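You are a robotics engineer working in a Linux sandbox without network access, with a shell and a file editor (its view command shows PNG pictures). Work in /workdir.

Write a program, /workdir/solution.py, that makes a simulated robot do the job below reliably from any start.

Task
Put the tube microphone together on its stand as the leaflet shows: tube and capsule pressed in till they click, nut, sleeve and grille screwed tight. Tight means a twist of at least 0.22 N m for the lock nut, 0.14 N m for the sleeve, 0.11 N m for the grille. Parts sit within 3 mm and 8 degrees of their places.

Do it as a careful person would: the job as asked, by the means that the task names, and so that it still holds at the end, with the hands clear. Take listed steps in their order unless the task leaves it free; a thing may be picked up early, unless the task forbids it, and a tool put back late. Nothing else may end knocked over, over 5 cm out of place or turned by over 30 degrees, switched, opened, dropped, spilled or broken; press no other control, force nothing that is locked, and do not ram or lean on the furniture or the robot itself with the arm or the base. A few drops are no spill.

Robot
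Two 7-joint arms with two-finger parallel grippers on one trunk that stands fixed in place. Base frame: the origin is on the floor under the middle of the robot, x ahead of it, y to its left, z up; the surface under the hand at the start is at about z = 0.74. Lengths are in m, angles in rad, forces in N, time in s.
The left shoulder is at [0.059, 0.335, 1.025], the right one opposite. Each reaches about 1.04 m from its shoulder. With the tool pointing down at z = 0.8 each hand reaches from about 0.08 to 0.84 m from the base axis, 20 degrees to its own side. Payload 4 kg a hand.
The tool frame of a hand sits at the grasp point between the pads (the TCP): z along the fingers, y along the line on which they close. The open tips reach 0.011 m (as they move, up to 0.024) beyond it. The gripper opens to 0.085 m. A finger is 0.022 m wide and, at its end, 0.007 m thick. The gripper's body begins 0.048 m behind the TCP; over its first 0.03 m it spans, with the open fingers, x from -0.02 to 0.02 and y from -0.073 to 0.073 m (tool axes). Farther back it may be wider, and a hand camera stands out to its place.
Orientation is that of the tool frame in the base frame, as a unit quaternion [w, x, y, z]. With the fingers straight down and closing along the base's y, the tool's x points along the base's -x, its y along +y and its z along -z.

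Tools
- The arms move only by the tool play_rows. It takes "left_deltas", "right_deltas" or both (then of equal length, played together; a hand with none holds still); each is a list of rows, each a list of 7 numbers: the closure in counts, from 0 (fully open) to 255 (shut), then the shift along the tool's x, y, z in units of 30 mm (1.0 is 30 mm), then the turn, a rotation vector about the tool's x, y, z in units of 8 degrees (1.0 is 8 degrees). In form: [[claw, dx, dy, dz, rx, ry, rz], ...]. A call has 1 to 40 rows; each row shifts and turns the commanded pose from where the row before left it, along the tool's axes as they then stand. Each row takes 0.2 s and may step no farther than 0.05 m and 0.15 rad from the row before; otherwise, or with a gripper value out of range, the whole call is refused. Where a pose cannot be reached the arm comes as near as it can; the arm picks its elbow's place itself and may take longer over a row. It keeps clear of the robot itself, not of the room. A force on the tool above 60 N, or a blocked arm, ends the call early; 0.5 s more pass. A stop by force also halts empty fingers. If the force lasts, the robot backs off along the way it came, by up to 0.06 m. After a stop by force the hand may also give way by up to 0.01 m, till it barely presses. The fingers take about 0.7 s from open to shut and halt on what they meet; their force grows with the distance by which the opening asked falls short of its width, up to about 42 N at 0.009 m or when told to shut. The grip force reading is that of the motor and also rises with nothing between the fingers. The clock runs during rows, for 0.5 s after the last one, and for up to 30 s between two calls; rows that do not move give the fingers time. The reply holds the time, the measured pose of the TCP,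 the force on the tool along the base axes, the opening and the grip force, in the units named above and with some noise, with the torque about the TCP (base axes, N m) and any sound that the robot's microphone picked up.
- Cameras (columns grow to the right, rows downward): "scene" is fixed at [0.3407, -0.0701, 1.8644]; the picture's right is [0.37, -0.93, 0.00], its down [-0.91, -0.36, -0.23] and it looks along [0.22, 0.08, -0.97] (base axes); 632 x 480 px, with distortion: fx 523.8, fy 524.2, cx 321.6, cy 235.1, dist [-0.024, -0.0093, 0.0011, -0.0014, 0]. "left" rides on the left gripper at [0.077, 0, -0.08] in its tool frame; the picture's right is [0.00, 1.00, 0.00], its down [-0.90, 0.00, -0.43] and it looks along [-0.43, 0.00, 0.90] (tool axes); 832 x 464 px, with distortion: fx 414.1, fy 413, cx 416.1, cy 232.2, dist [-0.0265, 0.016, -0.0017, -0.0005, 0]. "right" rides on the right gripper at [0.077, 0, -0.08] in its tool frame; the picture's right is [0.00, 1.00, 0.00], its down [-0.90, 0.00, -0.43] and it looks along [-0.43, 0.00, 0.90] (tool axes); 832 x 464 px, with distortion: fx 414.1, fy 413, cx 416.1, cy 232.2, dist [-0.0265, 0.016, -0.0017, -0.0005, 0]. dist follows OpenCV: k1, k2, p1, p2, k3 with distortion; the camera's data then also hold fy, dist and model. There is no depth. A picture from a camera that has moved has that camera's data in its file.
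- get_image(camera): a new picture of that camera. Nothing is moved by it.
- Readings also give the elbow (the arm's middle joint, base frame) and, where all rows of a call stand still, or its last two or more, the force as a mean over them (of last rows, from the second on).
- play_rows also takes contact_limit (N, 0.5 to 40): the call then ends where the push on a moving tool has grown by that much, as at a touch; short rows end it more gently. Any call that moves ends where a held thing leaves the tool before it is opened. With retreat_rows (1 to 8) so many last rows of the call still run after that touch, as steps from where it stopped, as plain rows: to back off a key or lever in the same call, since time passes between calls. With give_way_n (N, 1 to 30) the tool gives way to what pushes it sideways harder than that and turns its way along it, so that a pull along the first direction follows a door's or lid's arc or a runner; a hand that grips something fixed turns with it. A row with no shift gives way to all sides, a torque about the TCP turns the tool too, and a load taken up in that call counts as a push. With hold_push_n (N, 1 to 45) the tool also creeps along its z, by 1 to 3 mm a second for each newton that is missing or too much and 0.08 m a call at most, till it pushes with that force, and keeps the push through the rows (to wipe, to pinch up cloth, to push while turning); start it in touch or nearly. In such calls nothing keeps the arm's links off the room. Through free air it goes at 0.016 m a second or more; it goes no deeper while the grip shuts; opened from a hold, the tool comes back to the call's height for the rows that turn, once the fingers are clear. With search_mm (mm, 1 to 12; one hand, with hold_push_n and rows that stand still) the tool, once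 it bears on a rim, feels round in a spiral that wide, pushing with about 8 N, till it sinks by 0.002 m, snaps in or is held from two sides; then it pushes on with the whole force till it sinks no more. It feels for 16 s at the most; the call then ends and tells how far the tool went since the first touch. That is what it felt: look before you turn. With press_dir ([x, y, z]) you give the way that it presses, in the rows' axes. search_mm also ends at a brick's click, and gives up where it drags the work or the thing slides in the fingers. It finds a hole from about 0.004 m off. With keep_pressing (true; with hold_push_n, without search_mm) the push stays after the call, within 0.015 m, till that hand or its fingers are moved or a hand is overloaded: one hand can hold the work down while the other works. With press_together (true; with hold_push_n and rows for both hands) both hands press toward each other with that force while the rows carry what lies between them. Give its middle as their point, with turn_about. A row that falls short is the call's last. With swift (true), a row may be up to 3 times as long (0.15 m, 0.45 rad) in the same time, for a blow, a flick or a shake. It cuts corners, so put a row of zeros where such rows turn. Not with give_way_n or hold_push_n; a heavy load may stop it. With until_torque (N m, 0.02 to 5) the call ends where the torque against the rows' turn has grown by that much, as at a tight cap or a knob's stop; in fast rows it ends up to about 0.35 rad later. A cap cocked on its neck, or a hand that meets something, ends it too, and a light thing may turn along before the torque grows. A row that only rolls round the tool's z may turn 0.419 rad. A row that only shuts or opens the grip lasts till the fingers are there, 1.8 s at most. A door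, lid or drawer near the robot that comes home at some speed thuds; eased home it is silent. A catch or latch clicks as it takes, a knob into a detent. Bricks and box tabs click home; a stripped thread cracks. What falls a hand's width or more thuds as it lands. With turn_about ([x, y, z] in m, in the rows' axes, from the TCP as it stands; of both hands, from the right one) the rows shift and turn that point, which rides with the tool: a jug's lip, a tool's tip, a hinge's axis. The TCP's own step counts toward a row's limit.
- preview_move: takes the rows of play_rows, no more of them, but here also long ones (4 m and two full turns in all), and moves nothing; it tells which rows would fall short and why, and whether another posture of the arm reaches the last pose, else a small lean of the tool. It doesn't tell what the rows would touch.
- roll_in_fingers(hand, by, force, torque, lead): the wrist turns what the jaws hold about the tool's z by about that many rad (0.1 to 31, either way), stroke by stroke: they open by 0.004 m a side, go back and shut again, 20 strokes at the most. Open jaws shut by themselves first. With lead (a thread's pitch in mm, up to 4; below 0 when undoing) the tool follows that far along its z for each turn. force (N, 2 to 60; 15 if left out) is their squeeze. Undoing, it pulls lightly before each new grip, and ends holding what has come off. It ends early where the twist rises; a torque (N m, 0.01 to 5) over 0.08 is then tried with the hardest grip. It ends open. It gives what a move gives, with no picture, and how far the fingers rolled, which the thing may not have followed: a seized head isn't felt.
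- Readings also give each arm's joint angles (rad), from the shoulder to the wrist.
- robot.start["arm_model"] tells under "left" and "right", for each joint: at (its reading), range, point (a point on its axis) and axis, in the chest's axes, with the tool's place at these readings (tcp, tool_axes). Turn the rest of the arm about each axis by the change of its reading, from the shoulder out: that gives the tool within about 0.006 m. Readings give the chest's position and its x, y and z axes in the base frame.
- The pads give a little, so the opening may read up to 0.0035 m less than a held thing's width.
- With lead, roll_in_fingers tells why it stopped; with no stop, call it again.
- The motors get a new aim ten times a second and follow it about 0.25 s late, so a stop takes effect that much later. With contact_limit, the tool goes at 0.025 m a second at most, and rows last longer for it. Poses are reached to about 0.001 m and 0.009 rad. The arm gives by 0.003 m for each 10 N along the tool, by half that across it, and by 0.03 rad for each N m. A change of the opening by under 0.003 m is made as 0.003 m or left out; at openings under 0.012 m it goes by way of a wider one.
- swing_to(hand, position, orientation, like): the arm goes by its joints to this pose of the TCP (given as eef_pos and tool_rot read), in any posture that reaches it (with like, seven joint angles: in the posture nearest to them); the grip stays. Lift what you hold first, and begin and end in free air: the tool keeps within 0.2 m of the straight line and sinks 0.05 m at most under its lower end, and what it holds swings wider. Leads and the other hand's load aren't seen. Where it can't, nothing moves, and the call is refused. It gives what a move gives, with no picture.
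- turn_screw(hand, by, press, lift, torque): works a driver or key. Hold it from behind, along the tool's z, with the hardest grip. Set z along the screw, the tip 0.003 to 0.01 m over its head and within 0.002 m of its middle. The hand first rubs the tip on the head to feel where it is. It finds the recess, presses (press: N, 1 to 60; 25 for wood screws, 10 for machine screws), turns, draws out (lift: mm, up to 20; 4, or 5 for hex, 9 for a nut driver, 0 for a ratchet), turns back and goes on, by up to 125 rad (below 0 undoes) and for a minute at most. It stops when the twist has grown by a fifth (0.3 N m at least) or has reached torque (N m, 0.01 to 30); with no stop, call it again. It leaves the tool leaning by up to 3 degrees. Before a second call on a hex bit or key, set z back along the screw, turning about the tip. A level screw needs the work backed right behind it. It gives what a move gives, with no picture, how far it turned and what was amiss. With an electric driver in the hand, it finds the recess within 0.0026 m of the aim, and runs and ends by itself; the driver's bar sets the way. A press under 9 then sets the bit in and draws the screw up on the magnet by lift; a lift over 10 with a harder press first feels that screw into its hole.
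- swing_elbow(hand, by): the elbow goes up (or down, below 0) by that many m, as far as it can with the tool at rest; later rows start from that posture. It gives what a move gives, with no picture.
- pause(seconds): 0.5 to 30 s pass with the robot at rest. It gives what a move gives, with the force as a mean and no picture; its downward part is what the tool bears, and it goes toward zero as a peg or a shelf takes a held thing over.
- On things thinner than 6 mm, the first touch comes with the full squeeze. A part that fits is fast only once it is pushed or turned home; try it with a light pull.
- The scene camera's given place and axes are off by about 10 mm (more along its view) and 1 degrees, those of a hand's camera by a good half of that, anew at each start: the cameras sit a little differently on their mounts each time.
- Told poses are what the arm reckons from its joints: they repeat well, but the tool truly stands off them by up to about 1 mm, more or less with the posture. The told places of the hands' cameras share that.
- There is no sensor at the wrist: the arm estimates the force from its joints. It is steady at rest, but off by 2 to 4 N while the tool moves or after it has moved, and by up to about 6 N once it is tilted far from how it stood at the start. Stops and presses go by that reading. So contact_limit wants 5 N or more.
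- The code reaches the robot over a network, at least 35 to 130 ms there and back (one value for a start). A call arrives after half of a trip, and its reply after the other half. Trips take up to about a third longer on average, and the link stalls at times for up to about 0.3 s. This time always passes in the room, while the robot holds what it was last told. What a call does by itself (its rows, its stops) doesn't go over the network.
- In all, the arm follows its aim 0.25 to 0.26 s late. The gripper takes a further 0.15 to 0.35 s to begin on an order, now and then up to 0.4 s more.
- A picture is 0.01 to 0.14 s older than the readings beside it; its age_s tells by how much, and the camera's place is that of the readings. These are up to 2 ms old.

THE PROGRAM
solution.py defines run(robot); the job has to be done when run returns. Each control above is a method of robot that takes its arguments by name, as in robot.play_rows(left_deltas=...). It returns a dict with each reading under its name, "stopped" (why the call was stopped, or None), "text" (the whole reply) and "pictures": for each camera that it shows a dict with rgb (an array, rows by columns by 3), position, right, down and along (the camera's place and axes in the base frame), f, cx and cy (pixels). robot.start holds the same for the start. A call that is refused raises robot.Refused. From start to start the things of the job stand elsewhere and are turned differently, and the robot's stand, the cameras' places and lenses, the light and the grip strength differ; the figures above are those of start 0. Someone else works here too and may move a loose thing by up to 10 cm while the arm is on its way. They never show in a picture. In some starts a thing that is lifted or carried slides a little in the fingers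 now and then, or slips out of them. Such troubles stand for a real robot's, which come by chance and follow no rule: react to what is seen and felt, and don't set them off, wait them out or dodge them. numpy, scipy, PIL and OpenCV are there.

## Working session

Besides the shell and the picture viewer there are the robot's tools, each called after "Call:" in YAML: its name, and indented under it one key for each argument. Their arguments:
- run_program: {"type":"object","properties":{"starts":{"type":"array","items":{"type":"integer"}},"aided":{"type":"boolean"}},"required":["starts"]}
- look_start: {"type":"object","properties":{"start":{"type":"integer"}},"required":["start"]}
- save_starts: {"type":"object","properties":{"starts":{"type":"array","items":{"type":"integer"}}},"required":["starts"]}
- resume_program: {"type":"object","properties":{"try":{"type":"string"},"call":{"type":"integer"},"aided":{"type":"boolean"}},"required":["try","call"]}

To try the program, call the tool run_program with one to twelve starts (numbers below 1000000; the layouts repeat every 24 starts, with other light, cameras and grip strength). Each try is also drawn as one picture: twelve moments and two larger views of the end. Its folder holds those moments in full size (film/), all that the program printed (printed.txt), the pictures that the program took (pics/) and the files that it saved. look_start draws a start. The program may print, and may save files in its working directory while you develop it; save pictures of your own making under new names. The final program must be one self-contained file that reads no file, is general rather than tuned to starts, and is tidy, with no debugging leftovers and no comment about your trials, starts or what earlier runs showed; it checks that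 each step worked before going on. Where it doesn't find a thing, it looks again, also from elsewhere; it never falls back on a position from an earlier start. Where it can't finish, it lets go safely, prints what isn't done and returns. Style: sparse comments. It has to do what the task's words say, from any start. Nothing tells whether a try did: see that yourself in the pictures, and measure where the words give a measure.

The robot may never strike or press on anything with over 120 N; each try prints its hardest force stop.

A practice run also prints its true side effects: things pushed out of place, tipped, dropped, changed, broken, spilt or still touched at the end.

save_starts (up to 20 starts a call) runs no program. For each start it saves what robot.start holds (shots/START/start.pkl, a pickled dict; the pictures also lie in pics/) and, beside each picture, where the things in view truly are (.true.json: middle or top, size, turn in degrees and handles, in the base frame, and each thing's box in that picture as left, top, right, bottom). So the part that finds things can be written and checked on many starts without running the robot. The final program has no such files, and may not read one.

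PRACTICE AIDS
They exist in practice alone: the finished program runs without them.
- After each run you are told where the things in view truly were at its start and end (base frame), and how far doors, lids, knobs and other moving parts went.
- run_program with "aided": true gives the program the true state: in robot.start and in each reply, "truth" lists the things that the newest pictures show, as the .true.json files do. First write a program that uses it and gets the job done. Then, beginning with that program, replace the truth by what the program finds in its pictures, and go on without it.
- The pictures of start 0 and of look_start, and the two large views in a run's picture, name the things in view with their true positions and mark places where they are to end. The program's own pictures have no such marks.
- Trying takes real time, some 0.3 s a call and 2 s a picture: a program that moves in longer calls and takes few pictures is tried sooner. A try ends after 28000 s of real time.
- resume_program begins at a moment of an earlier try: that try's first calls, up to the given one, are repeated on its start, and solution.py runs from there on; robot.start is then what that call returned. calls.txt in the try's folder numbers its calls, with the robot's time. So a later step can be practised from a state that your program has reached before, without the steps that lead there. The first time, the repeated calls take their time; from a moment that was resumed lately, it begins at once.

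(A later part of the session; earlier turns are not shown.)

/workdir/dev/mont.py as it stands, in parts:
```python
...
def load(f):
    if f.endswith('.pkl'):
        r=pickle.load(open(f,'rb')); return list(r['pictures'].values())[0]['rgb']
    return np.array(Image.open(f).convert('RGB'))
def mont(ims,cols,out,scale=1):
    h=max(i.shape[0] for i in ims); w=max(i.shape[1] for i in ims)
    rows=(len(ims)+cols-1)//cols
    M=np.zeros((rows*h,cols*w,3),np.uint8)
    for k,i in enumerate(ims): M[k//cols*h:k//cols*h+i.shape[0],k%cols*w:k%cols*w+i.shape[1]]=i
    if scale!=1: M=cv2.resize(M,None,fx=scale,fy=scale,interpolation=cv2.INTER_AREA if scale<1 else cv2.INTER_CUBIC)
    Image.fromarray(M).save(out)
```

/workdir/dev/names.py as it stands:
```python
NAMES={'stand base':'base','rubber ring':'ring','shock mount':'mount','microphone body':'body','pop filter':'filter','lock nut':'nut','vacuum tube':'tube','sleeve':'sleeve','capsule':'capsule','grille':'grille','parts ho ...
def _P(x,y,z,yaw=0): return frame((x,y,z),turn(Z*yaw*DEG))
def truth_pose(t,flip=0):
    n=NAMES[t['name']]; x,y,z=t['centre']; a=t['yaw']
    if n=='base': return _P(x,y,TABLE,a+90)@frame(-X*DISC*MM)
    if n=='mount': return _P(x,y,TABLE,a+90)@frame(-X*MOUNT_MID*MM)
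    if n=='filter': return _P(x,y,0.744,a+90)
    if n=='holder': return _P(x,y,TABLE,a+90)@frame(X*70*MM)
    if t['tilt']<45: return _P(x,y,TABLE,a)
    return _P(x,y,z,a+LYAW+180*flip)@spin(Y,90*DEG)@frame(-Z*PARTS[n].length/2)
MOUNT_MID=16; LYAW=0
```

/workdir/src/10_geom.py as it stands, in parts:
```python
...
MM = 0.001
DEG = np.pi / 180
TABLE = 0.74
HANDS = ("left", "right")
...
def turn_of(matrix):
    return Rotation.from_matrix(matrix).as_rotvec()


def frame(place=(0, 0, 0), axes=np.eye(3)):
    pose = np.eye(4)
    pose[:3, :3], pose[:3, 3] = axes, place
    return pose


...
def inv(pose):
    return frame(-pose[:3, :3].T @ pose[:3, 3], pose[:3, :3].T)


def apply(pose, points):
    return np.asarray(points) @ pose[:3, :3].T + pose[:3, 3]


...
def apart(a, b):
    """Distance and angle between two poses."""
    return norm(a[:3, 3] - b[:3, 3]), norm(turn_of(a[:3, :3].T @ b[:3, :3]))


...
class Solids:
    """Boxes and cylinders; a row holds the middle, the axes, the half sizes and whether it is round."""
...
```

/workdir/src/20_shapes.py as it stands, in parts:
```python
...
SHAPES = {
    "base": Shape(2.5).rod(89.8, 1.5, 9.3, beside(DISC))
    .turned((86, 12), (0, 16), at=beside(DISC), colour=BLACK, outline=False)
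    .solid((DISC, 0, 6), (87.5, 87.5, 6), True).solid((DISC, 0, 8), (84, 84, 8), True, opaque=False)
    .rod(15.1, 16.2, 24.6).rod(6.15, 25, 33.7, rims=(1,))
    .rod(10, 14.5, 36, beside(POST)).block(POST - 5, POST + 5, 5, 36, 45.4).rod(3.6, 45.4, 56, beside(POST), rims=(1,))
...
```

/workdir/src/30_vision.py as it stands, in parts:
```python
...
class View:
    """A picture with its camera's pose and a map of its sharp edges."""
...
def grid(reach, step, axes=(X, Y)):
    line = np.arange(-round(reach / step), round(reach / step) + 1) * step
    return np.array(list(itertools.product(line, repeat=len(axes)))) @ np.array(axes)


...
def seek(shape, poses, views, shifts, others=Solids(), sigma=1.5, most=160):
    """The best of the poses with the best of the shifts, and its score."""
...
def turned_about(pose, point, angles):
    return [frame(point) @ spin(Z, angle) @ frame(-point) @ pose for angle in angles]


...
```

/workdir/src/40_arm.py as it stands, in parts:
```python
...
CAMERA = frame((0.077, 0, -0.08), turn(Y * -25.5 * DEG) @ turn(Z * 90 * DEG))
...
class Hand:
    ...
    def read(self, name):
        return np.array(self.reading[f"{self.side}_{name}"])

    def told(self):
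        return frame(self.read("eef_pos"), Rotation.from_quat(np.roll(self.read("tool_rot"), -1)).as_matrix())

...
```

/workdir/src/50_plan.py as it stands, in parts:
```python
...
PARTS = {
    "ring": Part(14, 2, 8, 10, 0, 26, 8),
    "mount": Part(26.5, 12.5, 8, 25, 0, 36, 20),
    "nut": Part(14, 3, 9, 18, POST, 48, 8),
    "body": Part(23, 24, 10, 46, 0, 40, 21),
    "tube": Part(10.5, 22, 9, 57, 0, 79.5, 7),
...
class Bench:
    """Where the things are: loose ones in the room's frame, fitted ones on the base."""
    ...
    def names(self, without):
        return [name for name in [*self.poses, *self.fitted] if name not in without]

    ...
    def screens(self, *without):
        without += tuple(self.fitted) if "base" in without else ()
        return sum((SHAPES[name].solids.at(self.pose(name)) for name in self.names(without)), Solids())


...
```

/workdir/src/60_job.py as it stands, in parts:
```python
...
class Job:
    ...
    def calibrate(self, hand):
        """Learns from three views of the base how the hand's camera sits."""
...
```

Call:
run_program:
  starts: [112,113,114,115,116,117,118,119,120,121,122,123]
  aided: true

```text
start 112: the program ran to its end; ended at 59 s after 20 calls; force stops 0; side effects: none; picture: runs/020_start112/film.png
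truly, at the start (base frame, m): stand base middle [0.485, 0.032, 0.768], turned -155.0 degrees; rubber ring middle [0.825, 0.426, 0.745], turned -106.0 degrees; shock mount middle [0.393, 0.314, 0.751], turned -177.0 degrees; microphone body middle [0.652, 0.382, 0.763], turned -85.0 degrees; pop filter middle [0.727, -0.156, 0.851], turned -85.0 degrees; lock nut middle [0.542, 0.266, 0.749], turned 39.0 degrees; vacuum tube middle [0.608, -0.221, 0.75], turned -124.0 degrees; sleeve middle [0.732, -0.304, 0.763], turned -101.0 degrees; capsule middle [0.461, -0.204, 0.752], turned -84.0 degrees; grille middle [0.672, 0.159, 0.763], turned -50.0 degrees; parts holder middle [0.658, -0.161, 0.752], turned -85.0 degrees
truly, at the end (base frame, m): stand base middle [0.485, 0.032, 0.768], turned -155.0 degrees; rubber ring middle [0.825, 0.426, 0.745], turned -106.0 degrees; shock mount middle [0.393, 0.314, 0.751], turned -177.0 degrees; microphone body middle [0.652, 0.382, 0.763], turned -85.0 degrees; pop filter middle [0.727, -0.156, 0.851], turned -85.0 degrees; lock nut middle [0.542, 0.266, 0.749], turned 39.0 degrees; vacuum tube middle [0.608, -0.221, 0.75], turned -124.0 degrees; sleeve middle [0.732, -0.304, 0.763], turned -101.0 degrees; capsule middle [0.461, -0.204, 0.752], turned -84.0 degrees; grille middle [0.672, 0.159, 0.763], turned -50.0 degrees

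start 113: the program ran to its end; ended at 59 s after 20 calls; force stops 0; side effects: none; picture: runs/020_start113/film.png
truly, at the start (base frame, m): stand base middle [0.467, 0.146, 0.768], turned 148.0 degrees; rubber ring middle [0.631, -0.035, 0.745], turned 156.0 degrees; shock mount middle [0.725, 0.267, 0.751], turned -104.0 degrees; microphone body middle [0.785, 0.462, 0.763], turned -136.0 degrees; pop filter middle [0.731, -0.119, 0.851], turned -92.0 degrees; lock nut middle [0.55, 0.31, 0.749], turned 177.0 degrees; vacuum tube middle [0.643, 0.103, 0.75], turned 6.0 degrees; sleeve middle [0.724, 0.111, 0.763], turned 8.0 degrees; capsule middle [0.543, -0.037, 0.752], turned 19.0 degrees; grille middle [0.411, -0.129, 0.763], turned -157.0 degrees; parts holder middle [0.662, -0.116, 0.752], turned -92.0 degrees
truly, at the end (base frame, m): stand base middle [0.467, 0.146, 0.768], turned 148.0 degrees; rubber ring middle [0.631, -0.035, 0.745], turned 156.0 degrees; shock mount middle [0.725, 0.267, 0.751], turned -104.0 degrees; microphone body middle [0.785, 0.462, 0.763], turned -136.0 degrees; pop filter middle [0.731, -0.119, 0.851], turned -92.0 degrees; lock nut middle [0.55, 0.31, 0.749], turned 177.0 degrees; vacuum tube middle [0.643, 0.103, 0.75], turned 6.0 degrees; sleeve middle [0.724, 0.111, 0.763], turned 8.0 degrees; capsule middle [0.543, -0.037, 0.752], turned 19.0 degrees; grille middle [0.411, -0.129, 0.763], turned -157.0 degrees

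start 114: the program ran to its end; ended at 60 s after 19 calls; force stops 0; side effects: none; picture: runs/020_start114/film.png
truly, at the start (base frame, m): stand base middle [0.481, 0.147, 0.768], turned 90.0 degrees; rubber ring middle [0.583, 0.336, 0.745], turned -36.0 degrees; shock mount middle [0.707, 0.264, 0.751], turned -177.0 degrees; microphone body middle [0.722, 0.466, 0.763], turned 0.0 degrees; pop filter middle [0.639, -0.171, 0.851], turned -77.0 degrees; lock nut middle [0.492, 0.519, 0.749], turned 47.0 degrees; vacuum tube middle [0.456, -0.269, 0.75], turned -164.0 degrees; sleeve middle [0.632, 0.021, 0.763], turned -127.0 degrees; capsule middle [0.716, 0.095, 0.752], turned 42.0 degrees; grille middle [0.44, -0.028, 0.763], turned 126.0 degrees; parts holder middle [0.571, -0.187, 0.752], turned -77.0 degrees
truly, at the end (base frame, m): stand base middle [0.481, 0.147, 0.768], turned 90.0 degrees; rubber ring middle [0.583, 0.336, 0.745], turned -36.0 degrees; shock mount middle [0.707, 0.264, 0.751], turned -177.0 degrees; microphone body middle [0.722, 0.466, 0.763], turned 0.0 degrees; pop filter middle [0.639, -0.171, 0.851], turned -77.0 degrees; lock nut middle [0.492, 0.519, 0.749], turned 47.0 degrees; vacuum tube middle [0.456, -0.269, 0.75], turned -164.0 degrees; sleeve middle [0.632, 0.021, 0.763], turned -127.0 degrees; capsule middle [0.716, 0.095, 0.752], turned 42.0 degrees; grille middle [0.44, -0.028, 0.763], turned 126.0 degrees

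start 115: the program ran to its end; ended at 56 s after 18 calls; force stops 0; side effects: none; picture: runs/020_start115/film.png
truly, at the start (base frame, m): stand base middle [0.646, 0.127, 0.768], turned -174.0 degrees; rubber ring middle [0.388, 0.156, 0.745], turned -134.0 degrees; shock mount middle [0.686, 0.33, 0.751], turned -99.0 degrees; microphone body middle [0.708, 0.526, 0.763], turned -109.0 degrees; pop filter middle [0.7, -0.13, 0.851], turned -90.0 degrees; lock nut middle [0.655, 0.459, 0.749], turned -117.0 degrees; vacuum tube middle [0.462, 0.014, 0.75], turned 120.0 degrees; sleeve middle [0.598, -0.254, 0.763], turned -140.0 degrees; capsule middle [0.529, -0.069, 0.752], turned -27.0 degrees; grille middle [0.432, 0.228, 0.763], turned 0.0 degrees; parts holder middle [0.63, -0.13, 0.752], turned -90.0 degrees
truly, at the end (base frame, m): stand base middle [0.646, 0.127, 0.768], turned -174.0 degrees; rubber ring middle [0.388, 0.156, 0.745], turned -134.0 degrees; shock mount middle [0.686, 0.33, 0.751], turned -99.0 degrees; microphone body middle [0.708, 0.526, 0.763], turned -109.0 degrees; pop filter middle [0.7, -0.13, 0.851], turned -90.0 degrees; lock nut middle [0.655, 0.459, 0.749], turned -117.0 degrees; vacuum tube middle [0.462, 0.014, 0.75], turned 120.0 degrees; sleeve middle [0.598, -0.254, 0.763], turned -140.0 degrees; capsule middle [0.529, -0.069, 0.752], turned -27.0 degrees; grille middle [0.432, 0.228, 0.763], turned 0.0 degrees

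start 116: the program ran to its end; ended at 61 s after 19 calls; force stops 0; side effects: none; picture: runs/020_start116/film.png
truly, at the start (base frame, m): stand base middle [0.521, 0.208, 0.768], turned -88.0 degrees; rubber ring middle [0.592, 0.388, 0.745], turned -58.0 degrees; shock mount middle [0.752, 0.28, 0.751], turned -26.0 degrees; microphone body middle [0.723, 0.399, 0.763], turned -10.0 degrees; pop filter middle [0.822, -0.123, 0.851], turned -105.0 degrees; lock nut middle [0.427, 0.366, 0.749], turned -20.0 degrees; vacuum tube middle [0.6, 0.043, 0.75], turned 69.0 degrees; sleeve middle [0.688, 0.144, 0.763], turned -80.0 degrees; capsule middle [0.68, -0.03, 0.752], turned 67.0 degrees; grille middle [0.532, 0.048, 0.763], turned 104.0 degrees
truly, at the end (base frame, m): stand base middle [0.521, 0.208, 0.768], turned -88.0 degrees; rubber ring middle [0.592, 0.388, 0.745], turned -58.0 degrees; shock mount middle [0.752, 0.28, 0.751], turned -26.0 degrees; microphone body middle [0.723, 0.399, 0.763], turned -10.0 degrees; pop filter middle [0.822, -0.123, 0.851], turned -105.0 degrees; lock nut middle [0.427, 0.366, 0.749], turned -20.0 degrees; vacuum tube middle [0.6, 0.043, 0.75], turned 69.0 degrees; sleeve middle [0.688, 0.144, 0.763], turned -80.0 degrees; capsule middle [0.68, -0.03, 0.752], turned 67.0 degrees; grille middle [0.532, 0.048, 0.763], turned 104.0 degrees

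start 117: the program ran to its end; ended at 58 s after 19 calls; force stops 0; side effects: none; picture: runs/020_start117/film.png
truly, at the start (base frame, m): stand base middle [0.489, 0.108, 0.768], turned -98.0 degrees; rubber ring middle [0.646, 0.142, 0.745], turned -135.0 degrees; shock mount middle [0.711, 0.309, 0.751], turned 11.0 degrees; microphone body middle [0.585, 0.406, 0.763], turned 62.0 degrees; pop filter middle [0.758, -0.163, 0.851], turned -101.0 degrees; lock nut middle [0.666, 0.5, 0.749], turned -85.0 degrees; vacuum tube middle [0.517, -0.109, 0.75], turned -18.0 degrees; sleeve middle [0.75, 0.007, 0.763], turned -179.0 degrees; capsule middle [0.515, -0.046, 0.752], turned -15.0 degrees; grille middle [0.767, -0.276, 0.763], turned 51.0 degrees; parts holder middle [0.689, -0.15, 0.752], turned -101.0 degrees
truly, at the end (base frame, m): stand base middle [0.489, 0.108, 0.768], turned -98.0 degrees; rubber ring middle [0.646, 0.142, 0.745], turned -135.0 degrees; shock mount middle [0.711, 0.309, 0.751], turned 11.0 degrees; microphone body middle [0.585, 0.406, 0.763], turned 62.0 degrees; pop filter middle [0.758, -0.163, 0.851], turned -101.0 degrees; lock nut middle [0.666, 0.5, 0.749], turned -85.0 degrees; vacuum tube middle [0.517, -0.109, 0.75], turned -18.0 degrees; sleeve middle [0.75, 0.007, 0.763], turned -179.0 degrees; capsule middle [0.515, -0.046, 0.752], turned -15.0 degrees; grille middle [0.767, -0.276, 0.763], turned 51.0 degrees

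start 118: the program ran to its end; ended at 58 s after 19 calls; force stops 0; side effects: none; picture: runs/020_start118/film.png
truly, at the start (base frame, m): stand base middle [0.7, 0.071, 0.768], turned -82.0 degrees; rubber ring middle [0.588, 0.216, 0.745], turned 178.0 degrees; shock mount middle [0.539, 0.39, 0.751], turned -120.0 degrees; microphone body middle [0.703, 0.357, 0.763], turned 47.0 degrees; pop filter middle [0.73, -0.177, 0.851], turned -83.0 degrees; lock nut middle [0.68, 0.435, 0.749], turned 179.0 degrees; vacuum tube middle [0.583, -0.129, 0.751], turned 79.0 degrees; sleeve middle [0.488, -0.016, 0.763], turned -14.0 degrees; capsule middle [0.672, -0.266, 0.752], turned -106.0 degrees; grille middle [0.513, 0.173, 0.763], turned -136.0 degrees; parts holder middle [0.661, -0.184, 0.752], turned -83.0 degrees
truly, at the end (base frame, m): stand base middle [0.7, 0.071, 0.768], turned -82.0 degrees; rubber ring middle [0.588, 0.216, 0.745], turned 178.0 degrees; shock mount middle [0.539, 0.39, 0.751], turned -120.0 degrees; microphone body middle [0.703, 0.357, 0.763], turned 47.0 degrees; pop filter middle [0.73, -0.177, 0.851], turned -83.0 degrees; lock nut middle [0.68, 0.435, 0.749], turned 179.0 degrees; vacuum tube middle [0.583, -0.129, 0.751], turned 79.0 degrees; sleeve middle [0.488, -0.016, 0.763], turned -14.0 degrees; capsule middle [0.672, -0.266, 0.752], turned -106.0 degrees; grille middle [0.513, 0.173, 0.763], turned -136.0 degrees

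start 119: the program ran to its end; ended at 46 s after 20 calls; force stops 0; side effects: none; picture: runs/020_start119/film.png
truly, at the start (base frame, m): stand base middle [0.672, 0.106, 0.768], turned -86.0 degrees; rubber ring middle [0.451, 0.192, 0.745], turned 119.0 degrees; shock mount middle [0.668, 0.403, 0.751], turned -63.0 degrees; microphone body middle [0.717, 0.267, 0.763], turned -31.0 degrees; pop filter middle [0.639, -0.153, 0.851], turned -83.0 degrees; lock nut middle [0.412, 0.085, 0.749], turned 155.0 degrees; vacuum tube middle [0.597, -0.091, 0.75], turned 40.0 degrees; sleeve middle [0.494, 0.042, 0.763], turned 166.0 degrees; capsule middle [0.415, -0.105, 0.752], turned -117.0 degrees; grille middle [0.738, -0.052, 0.763], turned 153.0 degrees; parts holder middle [0.57, -0.161, 0.752], turned -83.0 degrees
truly, at the end (base frame, m): stand base middle [0.672, 0.106, 0.768], turned -86.0 degrees; shock mount middle [0.668, 0.403, 0.751], turned -63.0 degrees; microphone body middle [0.717, 0.267, 0.763], turned -31.0 degrees; pop filter middle [0.639, -0.153, 0.851], turned -83.0 degrees; vacuum tube middle [0.597, -0.091, 0.75], turned 40.0 degrees; sleeve middle [0.494, 0.042, 0.763], turned 166.0 degrees; grille middle [0.738, -0.052, 0.763], turned 153.0 degrees

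start 120: the program ran to its end; ended at 57 s after 18 calls; force stops 0; side effects: none; picture: runs/020_start120/film.png
truly, at the start (base frame, m): stand base middle [0.68, 0.024, 0.768], turned 169.0 degrees; rubber ring middle [0.588, 0.287, 0.745], turned -42.0 degrees; shock mount middle [0.707, 0.333, 0.751], turned -118.0 degrees; microphone body middle [0.872, 0.446, 0.763], turned 77.0 degrees; pop filter middle [0.763, -0.168, 0.851], turned -94.0 degrees; lock nut middle [0.572, 0.17, 0.749], turned 61.0 degrees; vacuum tube middle [0.52, -0.154, 0.75], turned 16.0 degrees; sleeve middle [0.694, -0.308, 0.763], turned 126.0 degrees; capsule middle [0.541, -0.2, 0.752], turned -109.0 degrees; grille middle [0.524, 0.059, 0.763], turned 101.0 degrees
truly, at the end (base frame, m): stand base middle [0.68, 0.024, 0.768], turned 169.0 degrees; rubber ring middle [0.588, 0.287, 0.745], turned -42.0 degrees; shock mount middle [0.707, 0.333, 0.751], turned -118.0 degrees; microphone body middle [0.872, 0.446, 0.763], turned 77.0 degrees; pop filter middle [0.763, -0.168, 0.851], turned -94.0 degrees; lock nut middle [0.572, 0.17, 0.749], turned 61.0 degrees; vacuum tube middle [0.52, -0.154, 0.75], turned 16.0 degrees; sleeve middle [0.694, -0.308, 0.763], turned 126.0 degrees; capsule middle [0.541, -0.2, 0.752], turned -109.0 degrees; grille middle [0.524, 0.059, 0.763], turned 101.0 degrees

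start 121: the program ran to its end; ended at 59 s after 19 calls; force stops 0; side effects: none; picture: runs/020_start121/film.png
truly, at the start (base frame, m): stand base middle [0.695, 0.138, 0.768], turned 81.0 degrees; rubber ring middle [0.55, 0.178, 0.745], turned 110.0 degrees; shock mount middle [0.786, 0.406, 0.751], turned -6.0 degrees; microphone body middle [0.472, 0.329, 0.763], turned -135.0 degrees; pop filter middle [0.752, -0.197, 0.851], turned -94.0 degrees; lock nut middle [0.641, 0.37, 0.749], turned 136.0 degrees; vacuum tube middle [0.673, -0.065, 0.75], turned 106.0 degrees; sleeve middle [0.523, -0.025, 0.763], turned -100.0 degrees; capsule middle [0.691, -0.128, 0.752], turned -175.0 degrees; grille middle [0.516, -0.161, 0.763], turned 160.0 degrees; parts holder middle [0.683, -0.192, 0.752], turned -94.0 degrees
truly, at the end (base frame, m): stand base middle [0.695, 0.138, 0.768], turned 81.0 degrees; rubber ring middle [0.55, 0.178, 0.745], turned 110.0 degrees; shock mount middle [0.786, 0.406, 0.751], turned -6.0 degrees; microphone body middle [0.472, 0.329, 0.763], turned -135.0 degrees; pop filter middle [0.752, -0.197, 0.851], turned -94.0 degrees; lock nut middle [0.641, 0.37, 0.749], turned 136.0 degrees; vacuum tube middle [0.673, -0.065, 0.75], turned 106.0 degrees; sleeve middle [0.523, -0.025, 0.763], turned -100.0 degrees; capsule middle [0.691, -0.128, 0.752], turned -175.0 degrees; grille middle [0.516, -0.161, 0.763], turned 160.0 degrees

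start 122: the program ran to its end; ended at 51 s after 20 calls; force stops 0; side effects: none; picture: runs/020_start122/film.png
truly, at the start (base frame, m): stand base middle [0.514, 0.235, 0.768], turned 13.0 degrees; rubber ring middle [0.667, 0.164, 0.745], turned 130.0 degrees; shock mount middle [0.706, 0.321, 0.751], turned 91.0 degrees; microphone body middle [0.634, 0.458, 0.763], turned -159.0 degrees; pop filter middle [0.698, -0.111, 0.851], turned -97.0 degrees; lock nut middle [0.725, 0.087, 0.749], turned -62.0 degrees; vacuum tube middle [0.531, -0.041, 0.75], turned -17.0 degrees; sleeve middle [0.658, -0.006, 0.763], turned 0.0 degrees; capsule middle [0.464, -0.045, 0.752], turned 45.0 degrees; grille middle [0.493, -0.237, 0.763], turned 123.0 degrees
truly, at the end (base frame, m): stand base middle [0.514, 0.235, 0.768], turned 13.0 degrees; rubber ring middle [0.667, 0.164, 0.745], turned 130.0 degrees; shock mount middle [0.706, 0.321, 0.751], turned 91.0 degrees; microphone body middle [0.634, 0.458, 0.763], turned -159.0 degrees; pop filter middle [0.698, -0.111, 0.851], turned -97.0 degrees; lock nut middle [0.725, 0.087, 0.749], turned -62.0 degrees; vacuum tube middle [0.531, -0.041, 0.75], turned -17.0 degrees; sleeve middle [0.658, -0.006, 0.763], turned 0.0 degrees; capsule middle [0.464, -0.045, 0.752], turned 45.0 degrees; grille middle [0.493, -0.237, 0.763], turned 123.0 degrees

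start 123: the program ran to its end; ended at 58 s after 19 calls; force stops 0; side effects: none; picture: runs/020_start123/film.png
truly, at the start (base frame, m): stand base middle [0.686, 0.169, 0.768], turned -75.0 degrees; rubber ring middle [0.523, 0.139, 0.745], turned -86.0 degrees; shock mount middle [0.72, 0.38, 0.751], turned 72.0 degrees; microphone body middle [0.55, 0.329, 0.763], turned 99.0 degrees; pop filter middle [0.774, -0.084, 0.851], turned -80.0 degrees; lock nut middle [0.51, 0.203, 0.749], turned -56.0 degrees; vacuum tube middle [0.629, 0.018, 0.75], turned 45.0 degrees; sleeve middle [0.429, 0.057, 0.763], turned -38.0 degrees; capsule middle [0.528, 0.095, 0.752], turned -177.0 degrees; grille middle [0.644, -0.249, 0.763], turned -39.0 degrees
truly, at the end (base frame, m): stand base middle [0.686, 0.169, 0.768], turned -75.0 degrees; rubber ring middle [0.523, 0.139, 0.745], turned -86.0 degrees; shock mount middle [0.72, 0.38, 0.751], turned 72.0 degrees; microphone body middle [0.55, 0.329, 0.763], turned 99.0 degrees; pop filter middle [0.774, -0.084, 0.851], turned -80.0 degrees; lock nut middle [0.51, 0.203, 0.749], turned -56.0 degrees; vacuum tube middle [0.629, 0.018, 0.75], turned 45.0 degrees; sleeve middle [0.429, 0.057, 0.763], turned -38.0 degrees; capsule middle [0.528, 0.095, 0.752], turned -177.0 degrees; grille middle [0.644, -0.249, 0.763], turned -39.0 degrees
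```

```bash
cd /workdir && cat > dev/sv.py <<'E'
from common import *
exec(open('/workdir/dev/names.py').read())
def load_survey(s):
    d=glob.glob(f'/workdir/runs/0[12][90]_start{s}')[0]
    out,T=pickle.load(open(d+'/survey.pkl','rb'))
    V=[]
    for cam,p,b in out:
        p=dict(p); p['rgb']=cv2.imdecode(p['rgb'],1); v=View(p,blockers=Solids(b)); v.cam=cam; v.raw=p['rgb']; v.tool=v.told@inv(CAMERA); V.append(v)
    return V,T
if __name__=='__main__':
    V,T=load_survey(sys.argv[1]); print(list(T), T['sleeve'])
    mont([v.raw for v in V[:6]],2,'/workdir/pics/a.png',1)
E
cd dev && python3 sv.py 110; cat mont.py; cat ../start0/pics/000_scene.json | head -50
```

```text
['stand base', 'rubber ring', 'shock mount', 'microphone body', 'pop filter', 'lock nut', 'vacuum tube', 'sleeve', 'capsule', 'grille', 'microphone leaflet', 'parts holder'] {'name': 'sleeve', 'centre': [0.754, -0.318, 0.763], 'size': [0.046, 0.046, 0.086], 'yaw': -77.0, 'tilt': 90, 'foot_top_z': [0.74, 0.786]}
import sys,pickle,numpy as np,cv2,glob
from PIL import Image
def load(f):
    if f.endswith('.pkl'):
        r=pickle.load(open(f,'rb')); return list(r['pictures'].values())[0]['rgb']
    return np.array(Image.open(f).convert('RGB'))
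def mont(ims,cols,out,scale=1):
    h=max(i.shape[0] for i in ims); w=max(i.shape[1] for i in ims)
    rows=(len(ims)+cols-1)//cols
    M=np.zeros((rows*h,cols*w,3),np.uint8)
    for k,i in enumerate(ims): M[k//cols*h:k//cols*h+i.shape[0],k%cols*w:k%cols*w+i.shape[1]]=i
    if scale!=1: M=cv2.resize(M,None,fx=scale,fy=scale,interpolation=cv2.INTER_AREA if scale<1 else cv2.INTER_CUBIC)
    Image.fromarray(M).save(out)
{"position": [0.3407, -0.0701, 1.8644], "right": [0.3653, -0.9309, 0.0], "down": [-0.9055, -0.3554, -0.2318], "along": [0.2158, 0.0847, -0.9728], "f": 523.8, "cx": 321.6, "cy": 235.1, "fy": 524.2, "dist": [-0.024, -0.0093, 0.0011, -0.0014, 0], "model": "radial", "age_s": 0.107}
```

View /workdir/pics/a.png

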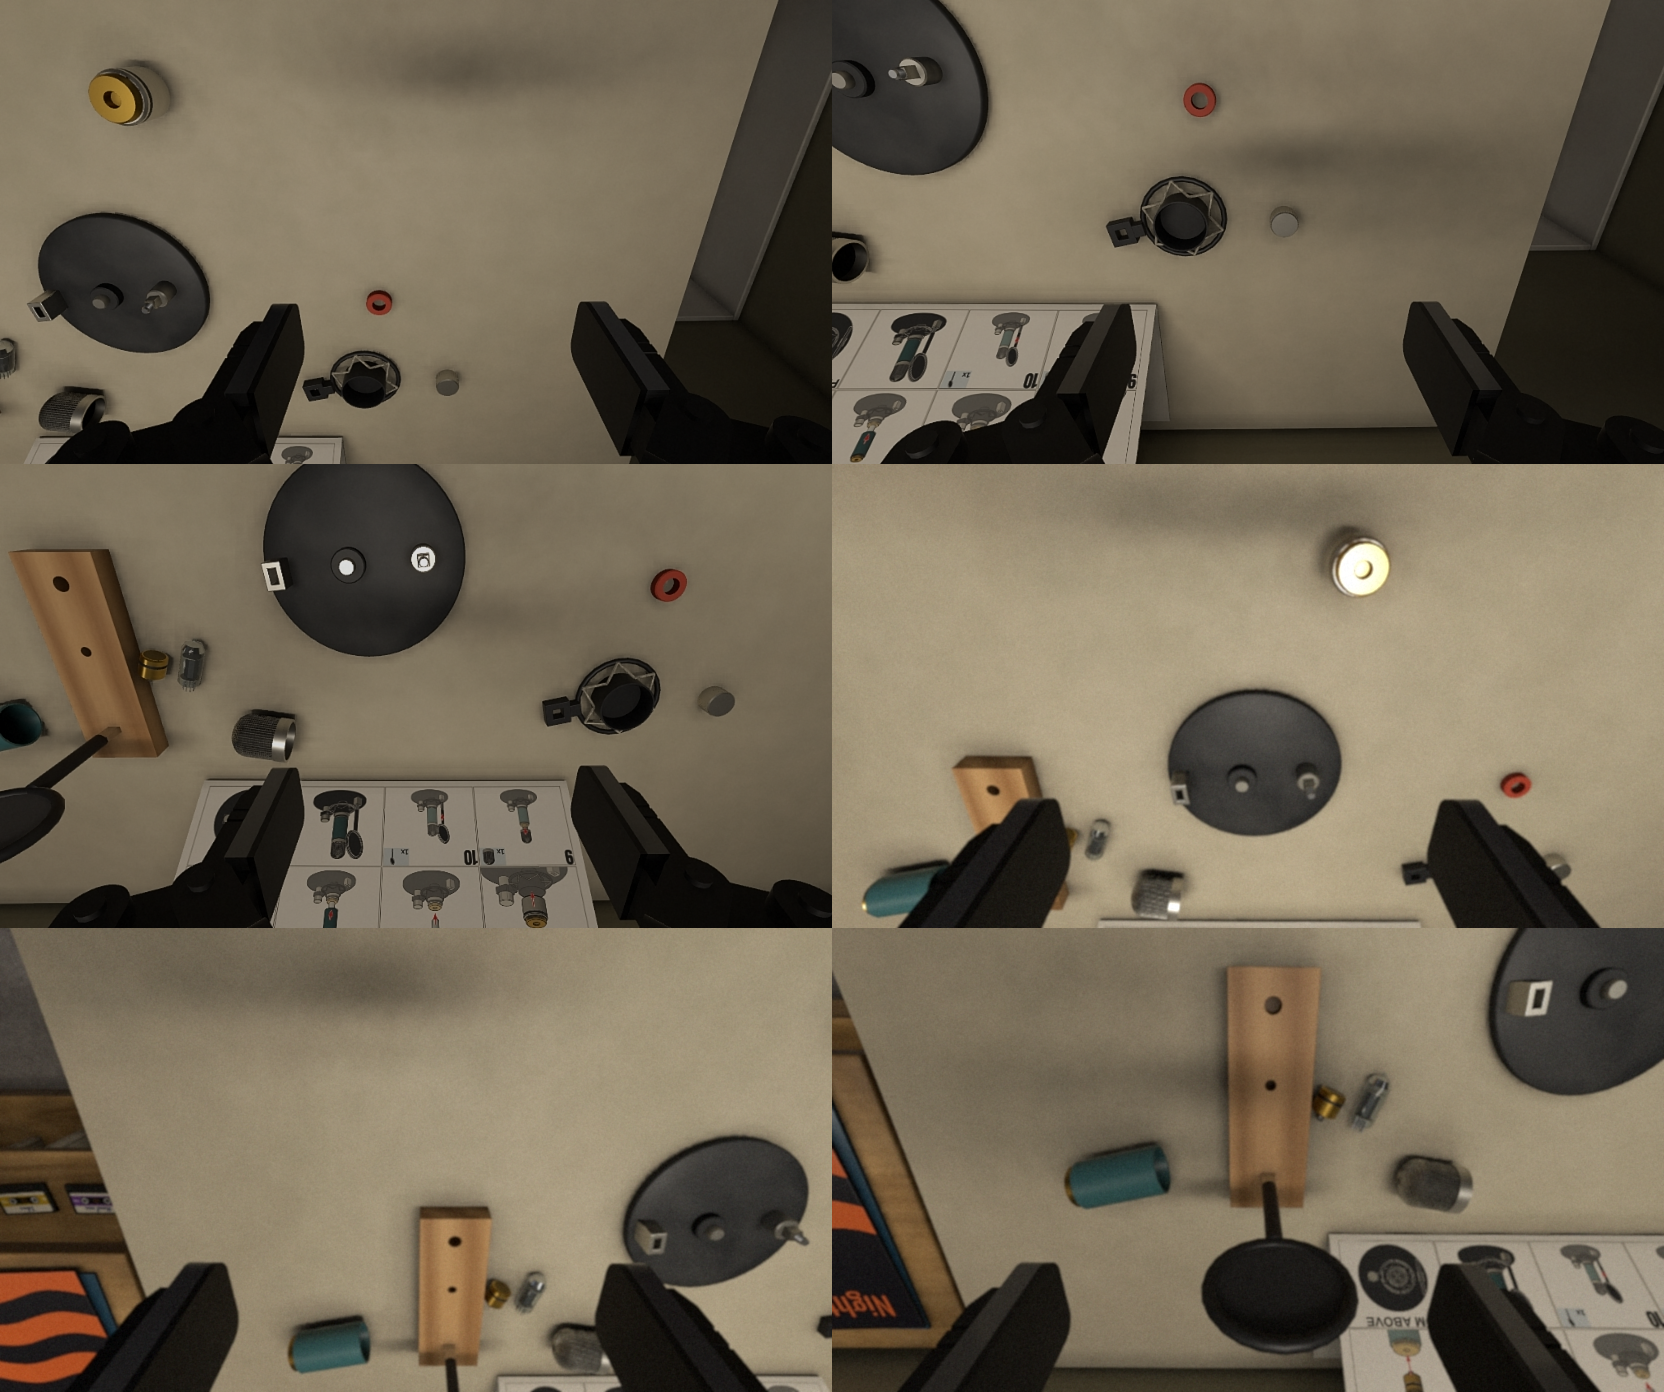

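```bash
cd /workdir/dev && cat > t1.py <<'E'
from sv import *
ims=[]
for s in range(100,124):
    d=glob.glob(f'/workdir/runs/0[12][90]_start{s}')[0]
    out,T=pickle.load(open(d+'/survey.pkl','rb'))
    im=cv2.imdecode(out[2 if s%2 else 5][1]['rgb'],1); cv2.putText(im,str(s),(5,40),0,1.3,(0,255,0),2); ims.append(im)
mont(ims,4,'/workdir/pics/a.png',0.55)
print(T['microphone leaflet'])
E
python3 t1.py
```

```text
{'name': 'microphone leaflet', 'centre': [0.934, 0.145, 0.873], 'size': [0.42, 0.193, 0.265], 'yaw': -90.0, 'tilt': 0, 'foot_top_z': [0.74, 1.005]}
```

View /workdir/pics/a.png

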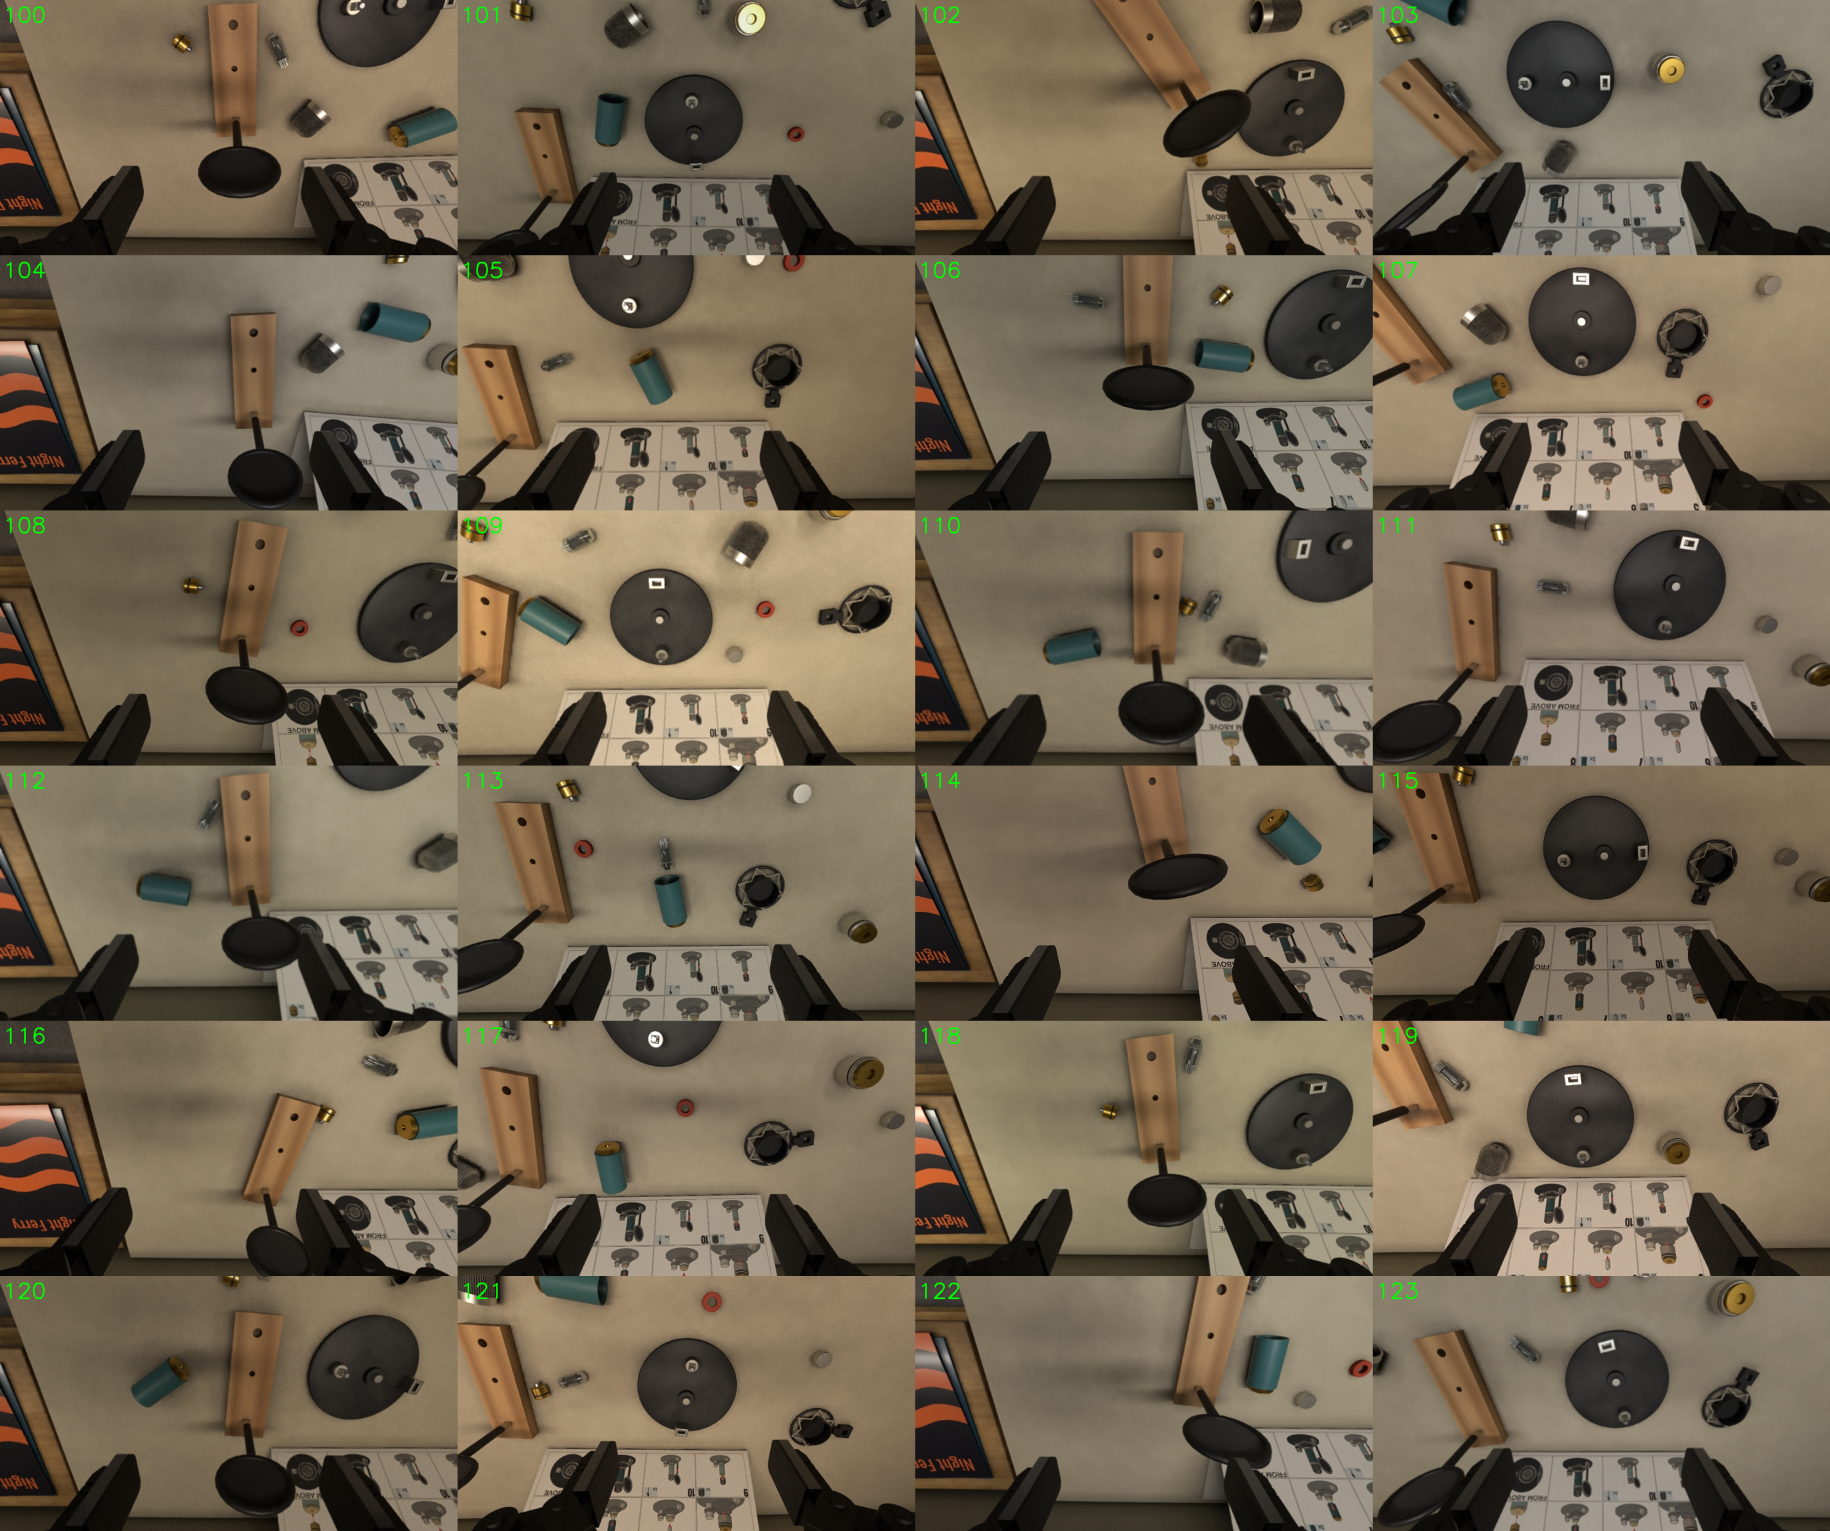

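```bash
cd /workdir/dev && cat > t2.py <<'E'
from sv import *
import matplotlib; matplotlib.use('Agg'); import matplotlib.pyplot as plt
E
python3 t2.py; cat > t2.py <<'E'
from sv import *
R={}
for s in range(100,124):
    t0=time.time()
    V,T=load_survey(s); V=V[:6]
    B=Bench()
    for t in T.values():
        if t['name'] in NAMES: B.poses[NAMES[t['name']]]=truth_pose(t)
    t=T['microphone leaflet']; B.poses['leaflet']=P(*t['centre'][:2],TABLE,t['yaw']+90)@frame((-0.0965,0,0))
    mounts={}
    for side in HANDS:
        vs=[v for v in V if v.cam==side]
        m,b,sup=calibrate(vs,B.poses['base']); mounts[side]=m
        print(s,side,(m[:3,3]/MM).round(1),(turn_of(m[:3,:3])/DEG).round(2),((b-B.poses['base'])[:3,3]/MM).round(1),round(apart(b,B.poses['base'])[1]/DEG,1),round(sup,2))
    for n in ('tube','sleeve','capsule','grille'):
        p=B.poses[n]; mid=apply(p,Z*PARTS[n].length/2)
        B.poses[n],sc=seek(SHAPES[n],turned_about(p,mid,np.arange(60)*6*DEG),V,grid(0.003,0.001),B.screens(n))
    R[s]=(mounts,B.poses)
    print(time.time()-t0)
pickle.dump(R,open('sv_truth.pkl','wb'))
E
python3 t2.py
```

```text
100 left [ 8.1 -0.   1. ] [-0.47  0.83 -0.49] [-0.   1.1  0.3] 0.7 0.21
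100 right [ 3.2  3.6 -5.2] [ 0.41  0.05 -0.43] [-1.3 -0.8  0.9] 0.6 0.46
9.436818361282349
101 left [ -3.7  -2.1 -11.3] [-0.05 -0.4  -0.75] [-0.3 -0.3  0.4] 0.1 0.41
101 right [-3.5  2.5 -4. ] [ 0.19 -0.19 -0.05] [ 0.6 -0.1  1.5] 0.4 0.38
10.286351203918457
102 left [3.4 0.2 6.6] [ 0.5  -0.01  0.39] [0.2 1.2 0.2] 0.4 0.4
102 right [2.5 0.1 4. ] [ 0.03 -0.2   0.24] [-1.   1.3  1.6] 0.4 0.5
9.987653732299805
103 left [-1.4  6.7 -7.3] [0.88 0.31 0.21] [ 0.1 -0.8 -0.1] 0.2 0.43
103 right [ 2.1  6.1 -0.6] [-0.14 -0.    0.32] [-0.1  0.1  0.8] 0.2 0.45
9.704798936843872
104 left [ 4.1 -5.8 -0.8] [ 0.45 -0.07 -0.02] [ 0.3 -1.5 -0.1] 0.2 0.54
104 right [ 0.8 -0.4  0.3] [ 0.07 -0.1  -0.53] [ 1.2 -1.3  0.4] 0.2 0.0
8.608132123947144
105 left [4.2 0.2 0.1] [0.5  0.29 0.14] [-0.6  0.8 -0.1] 0.7 0.3
105 right [-3.  -2.5 -1.2] [-0.15 -0.5  -0.12] [-0.1 -0.1  1.3] 0.6 0.49
9.279019117355347
106 left [ 0.1 -1.5  2.1] [-0.2  -0.05  0.7 ] [1.  0.6 0.4] 0.1 0.44
106 right [ 8.1 -1.8 -3.3] [-0.22 -0.23  0.51] [0.1 0.9 0.6] 0.0 0.45
9.843668460845947
107 left [ -2.1   2.3 -14. ] [0.55 0.26 0.61] [ 0.9  0.4 -1.7] 0.0 0.46
107 right [0.3 3.5 2.5] [ 0.34  0.04 -0.04] [0.4 0.7 1. ] 0.1 0.37
9.651124477386475
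108 left [ 2.7 -2.5  2.9] [ 0.12 -0.03  0.22] [-0.4  1.2 -0.3] 0.4 0.39
108 right [-1.6 -4.1  2. ] [ 0.12 -0.48 -0.14] [-1.  -0.3  1.1] 0.4 0.47
9.232654571533203
109 left [ 1.4 -5.  -2.2] [-0.58 -0.52  0.43] [ 0.8  0.2 -0.9] 0.0 0.4
109 right [ 1.4  0.6 -4.3] [-0.85  0.29  0.26] [-0.1  1.2  2.3] 0.2 0.37
8.645415544509888
110 left [ -5.8   1.8 -14.3] [ 0.31 -0.33  0.44] [ 0.4 -1.8 -2. ] 0.3 0.39
110 right [-0.7 -0.6 20. ] [-0.27  0.29 -0.07] [-0.  -0.5  0.7] 0.2 0.36
8.172000169754028
111 left [-6.8 -1.2  6.9] [-0.95  0.18 -0.65] [-0.4  0.3 -0. ] 0.1 0.55
111 right [ 1.4 -6.1  4.2] [ 0.29  0.26 -0.38] [-0.6  0.6 -0.2] 0.1 0.3
7.317376136779785
112 left [-3.1 -3.7 -4.6] [0.18 0.1  0.62] [ 1.   0.6 -0.4] 0.3 0.1
112 right [ 5.7  0.3 -2.9] [-1.05  0.15  0.42] [0.2 0.1 0.9] 0.4 0.48
6.31928825378418
113 left [-0.4 -3.  -4.1] [ 0.2  -0.61  0.37] [-0.2 -1.6  0.1] 0.3 0.08
113 right [ 2.1  5.8 -4.4] [ 0.51  0.09 -0.74] [-0.4 -0.   0.9] 0.2 0.28
8.022667407989502
114 left [ 3.3  5.6 -0.6] [-0.18  0.11  0.07] [ 0.4 -0.8  0.2] 0.3 0.56
114 right [-0.8 -1.1  5.1] [ 0.28 -0.16 -0.06] [ 0.4 -0.1  1.2] 0.5 0.38
7.769171476364136
115 left [-6.8  2.6 -8.1] [-0.37  0.64  0.15] [1.3 1.4 1.2] 0.1 0.41
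115 right [ 6.5  5.1 -5.9] [ 0.2  -0.32 -0.22] [ 0.5 -1.2  1. ] 0.3 0.44
8.18782663345337
116 left [-0.9 -2.  -0.2] [ 0.17  0.58 -0.09] [-0.7  0.   0.1] 0.4 0.52
116 right [ 7.3  2.6 -0.2] [-0.22  0.11 -0.47] [-1.1  0.6  1.1] 0.5 0.16
9.405805587768555
117 left [ 1.7 -0.1 -0. ] [-0.22  0.06 -0.01] [ 1.  -0.8 -0.5] 0.1 0.47
117 right [ 6.6 -3.9 -2.8] [ 0.2  -0.47 -0.49] [ 1.  -0.1  0.7] 0.3 0.44
8.039580345153809
118 left [ -4.3 -10.2   3.7] [0.63 0.21 0.25] [ 0.5 -0.3  0.4] 0.1 0.41
118 right [ -0.1  -0.2 -11.5] [-0.48 -0.73 -0.22] [ 0.2 -0.2 -1.6] 0.0 0.15
8.822261095046997
119 left [-1.1  1.6  5. ] [-0.02  0.35  0.43] [-1.3 -0.5  0.4] 0.2 0.47
119 right [-2.1  1.1  8.2] [-0.1  -0.07  0.05] [-0.4 -1.6  0.3] 0.1 0.5
7.172842264175415
120 left [ -1.3  -2.8 -13.9] [0.08 0.22 0.04] [ 2.8  1.  -2.7] 0.1 0.39
120 right [-1.  -0.4  9.7] [-0.14  0.06 -0.67] [ 0.4 -1.2 -1.3] 0.0 0.35
7.523012638092041
121 left [ -3.9   2.2 -12.2] [-0.19  0.02  0.47] [-0.4 -0.  -0.1] 0.1 0.44
121 right [ 0.3 -2.5  8.2] [-0.15  0.05 -0.47] [ 1.6  1.8 -1. ] 0.2 0.33
9.31078290939331
122 left [ -3.2  -1.7 -12.6] [-0.21 -0.02 -0.51] [-0.   0.6 -0.1] 0.1 0.5
122 right [ 1.7 -4.1 -0.5] [-0.12 -0.47 -0.53] [-0.9 -1.   0.5] 0.3 0.0
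7.135572910308838
123 left [1.7 0.  1.4] [-0.64 -0.04 -0.07] [ 0.8 -0.4 -0.1] 0.0 0.47
123 right [-6.1  2.1  0.8] [-0.03  0.47 -0.17] [0.6 1.6 0.7] 0.1 0.36
8.80127215385437Traceback (most recent call last):
  File "/workdir/dev/t2.py", line 2, in <module>
    import matplotlib; matplotlib.use('Agg'); import matplotlib.pyplot as plt
    ^^^^^^^^^^^^^^^^^
ModuleNotFoundError: No module named 'matplotlib'
```

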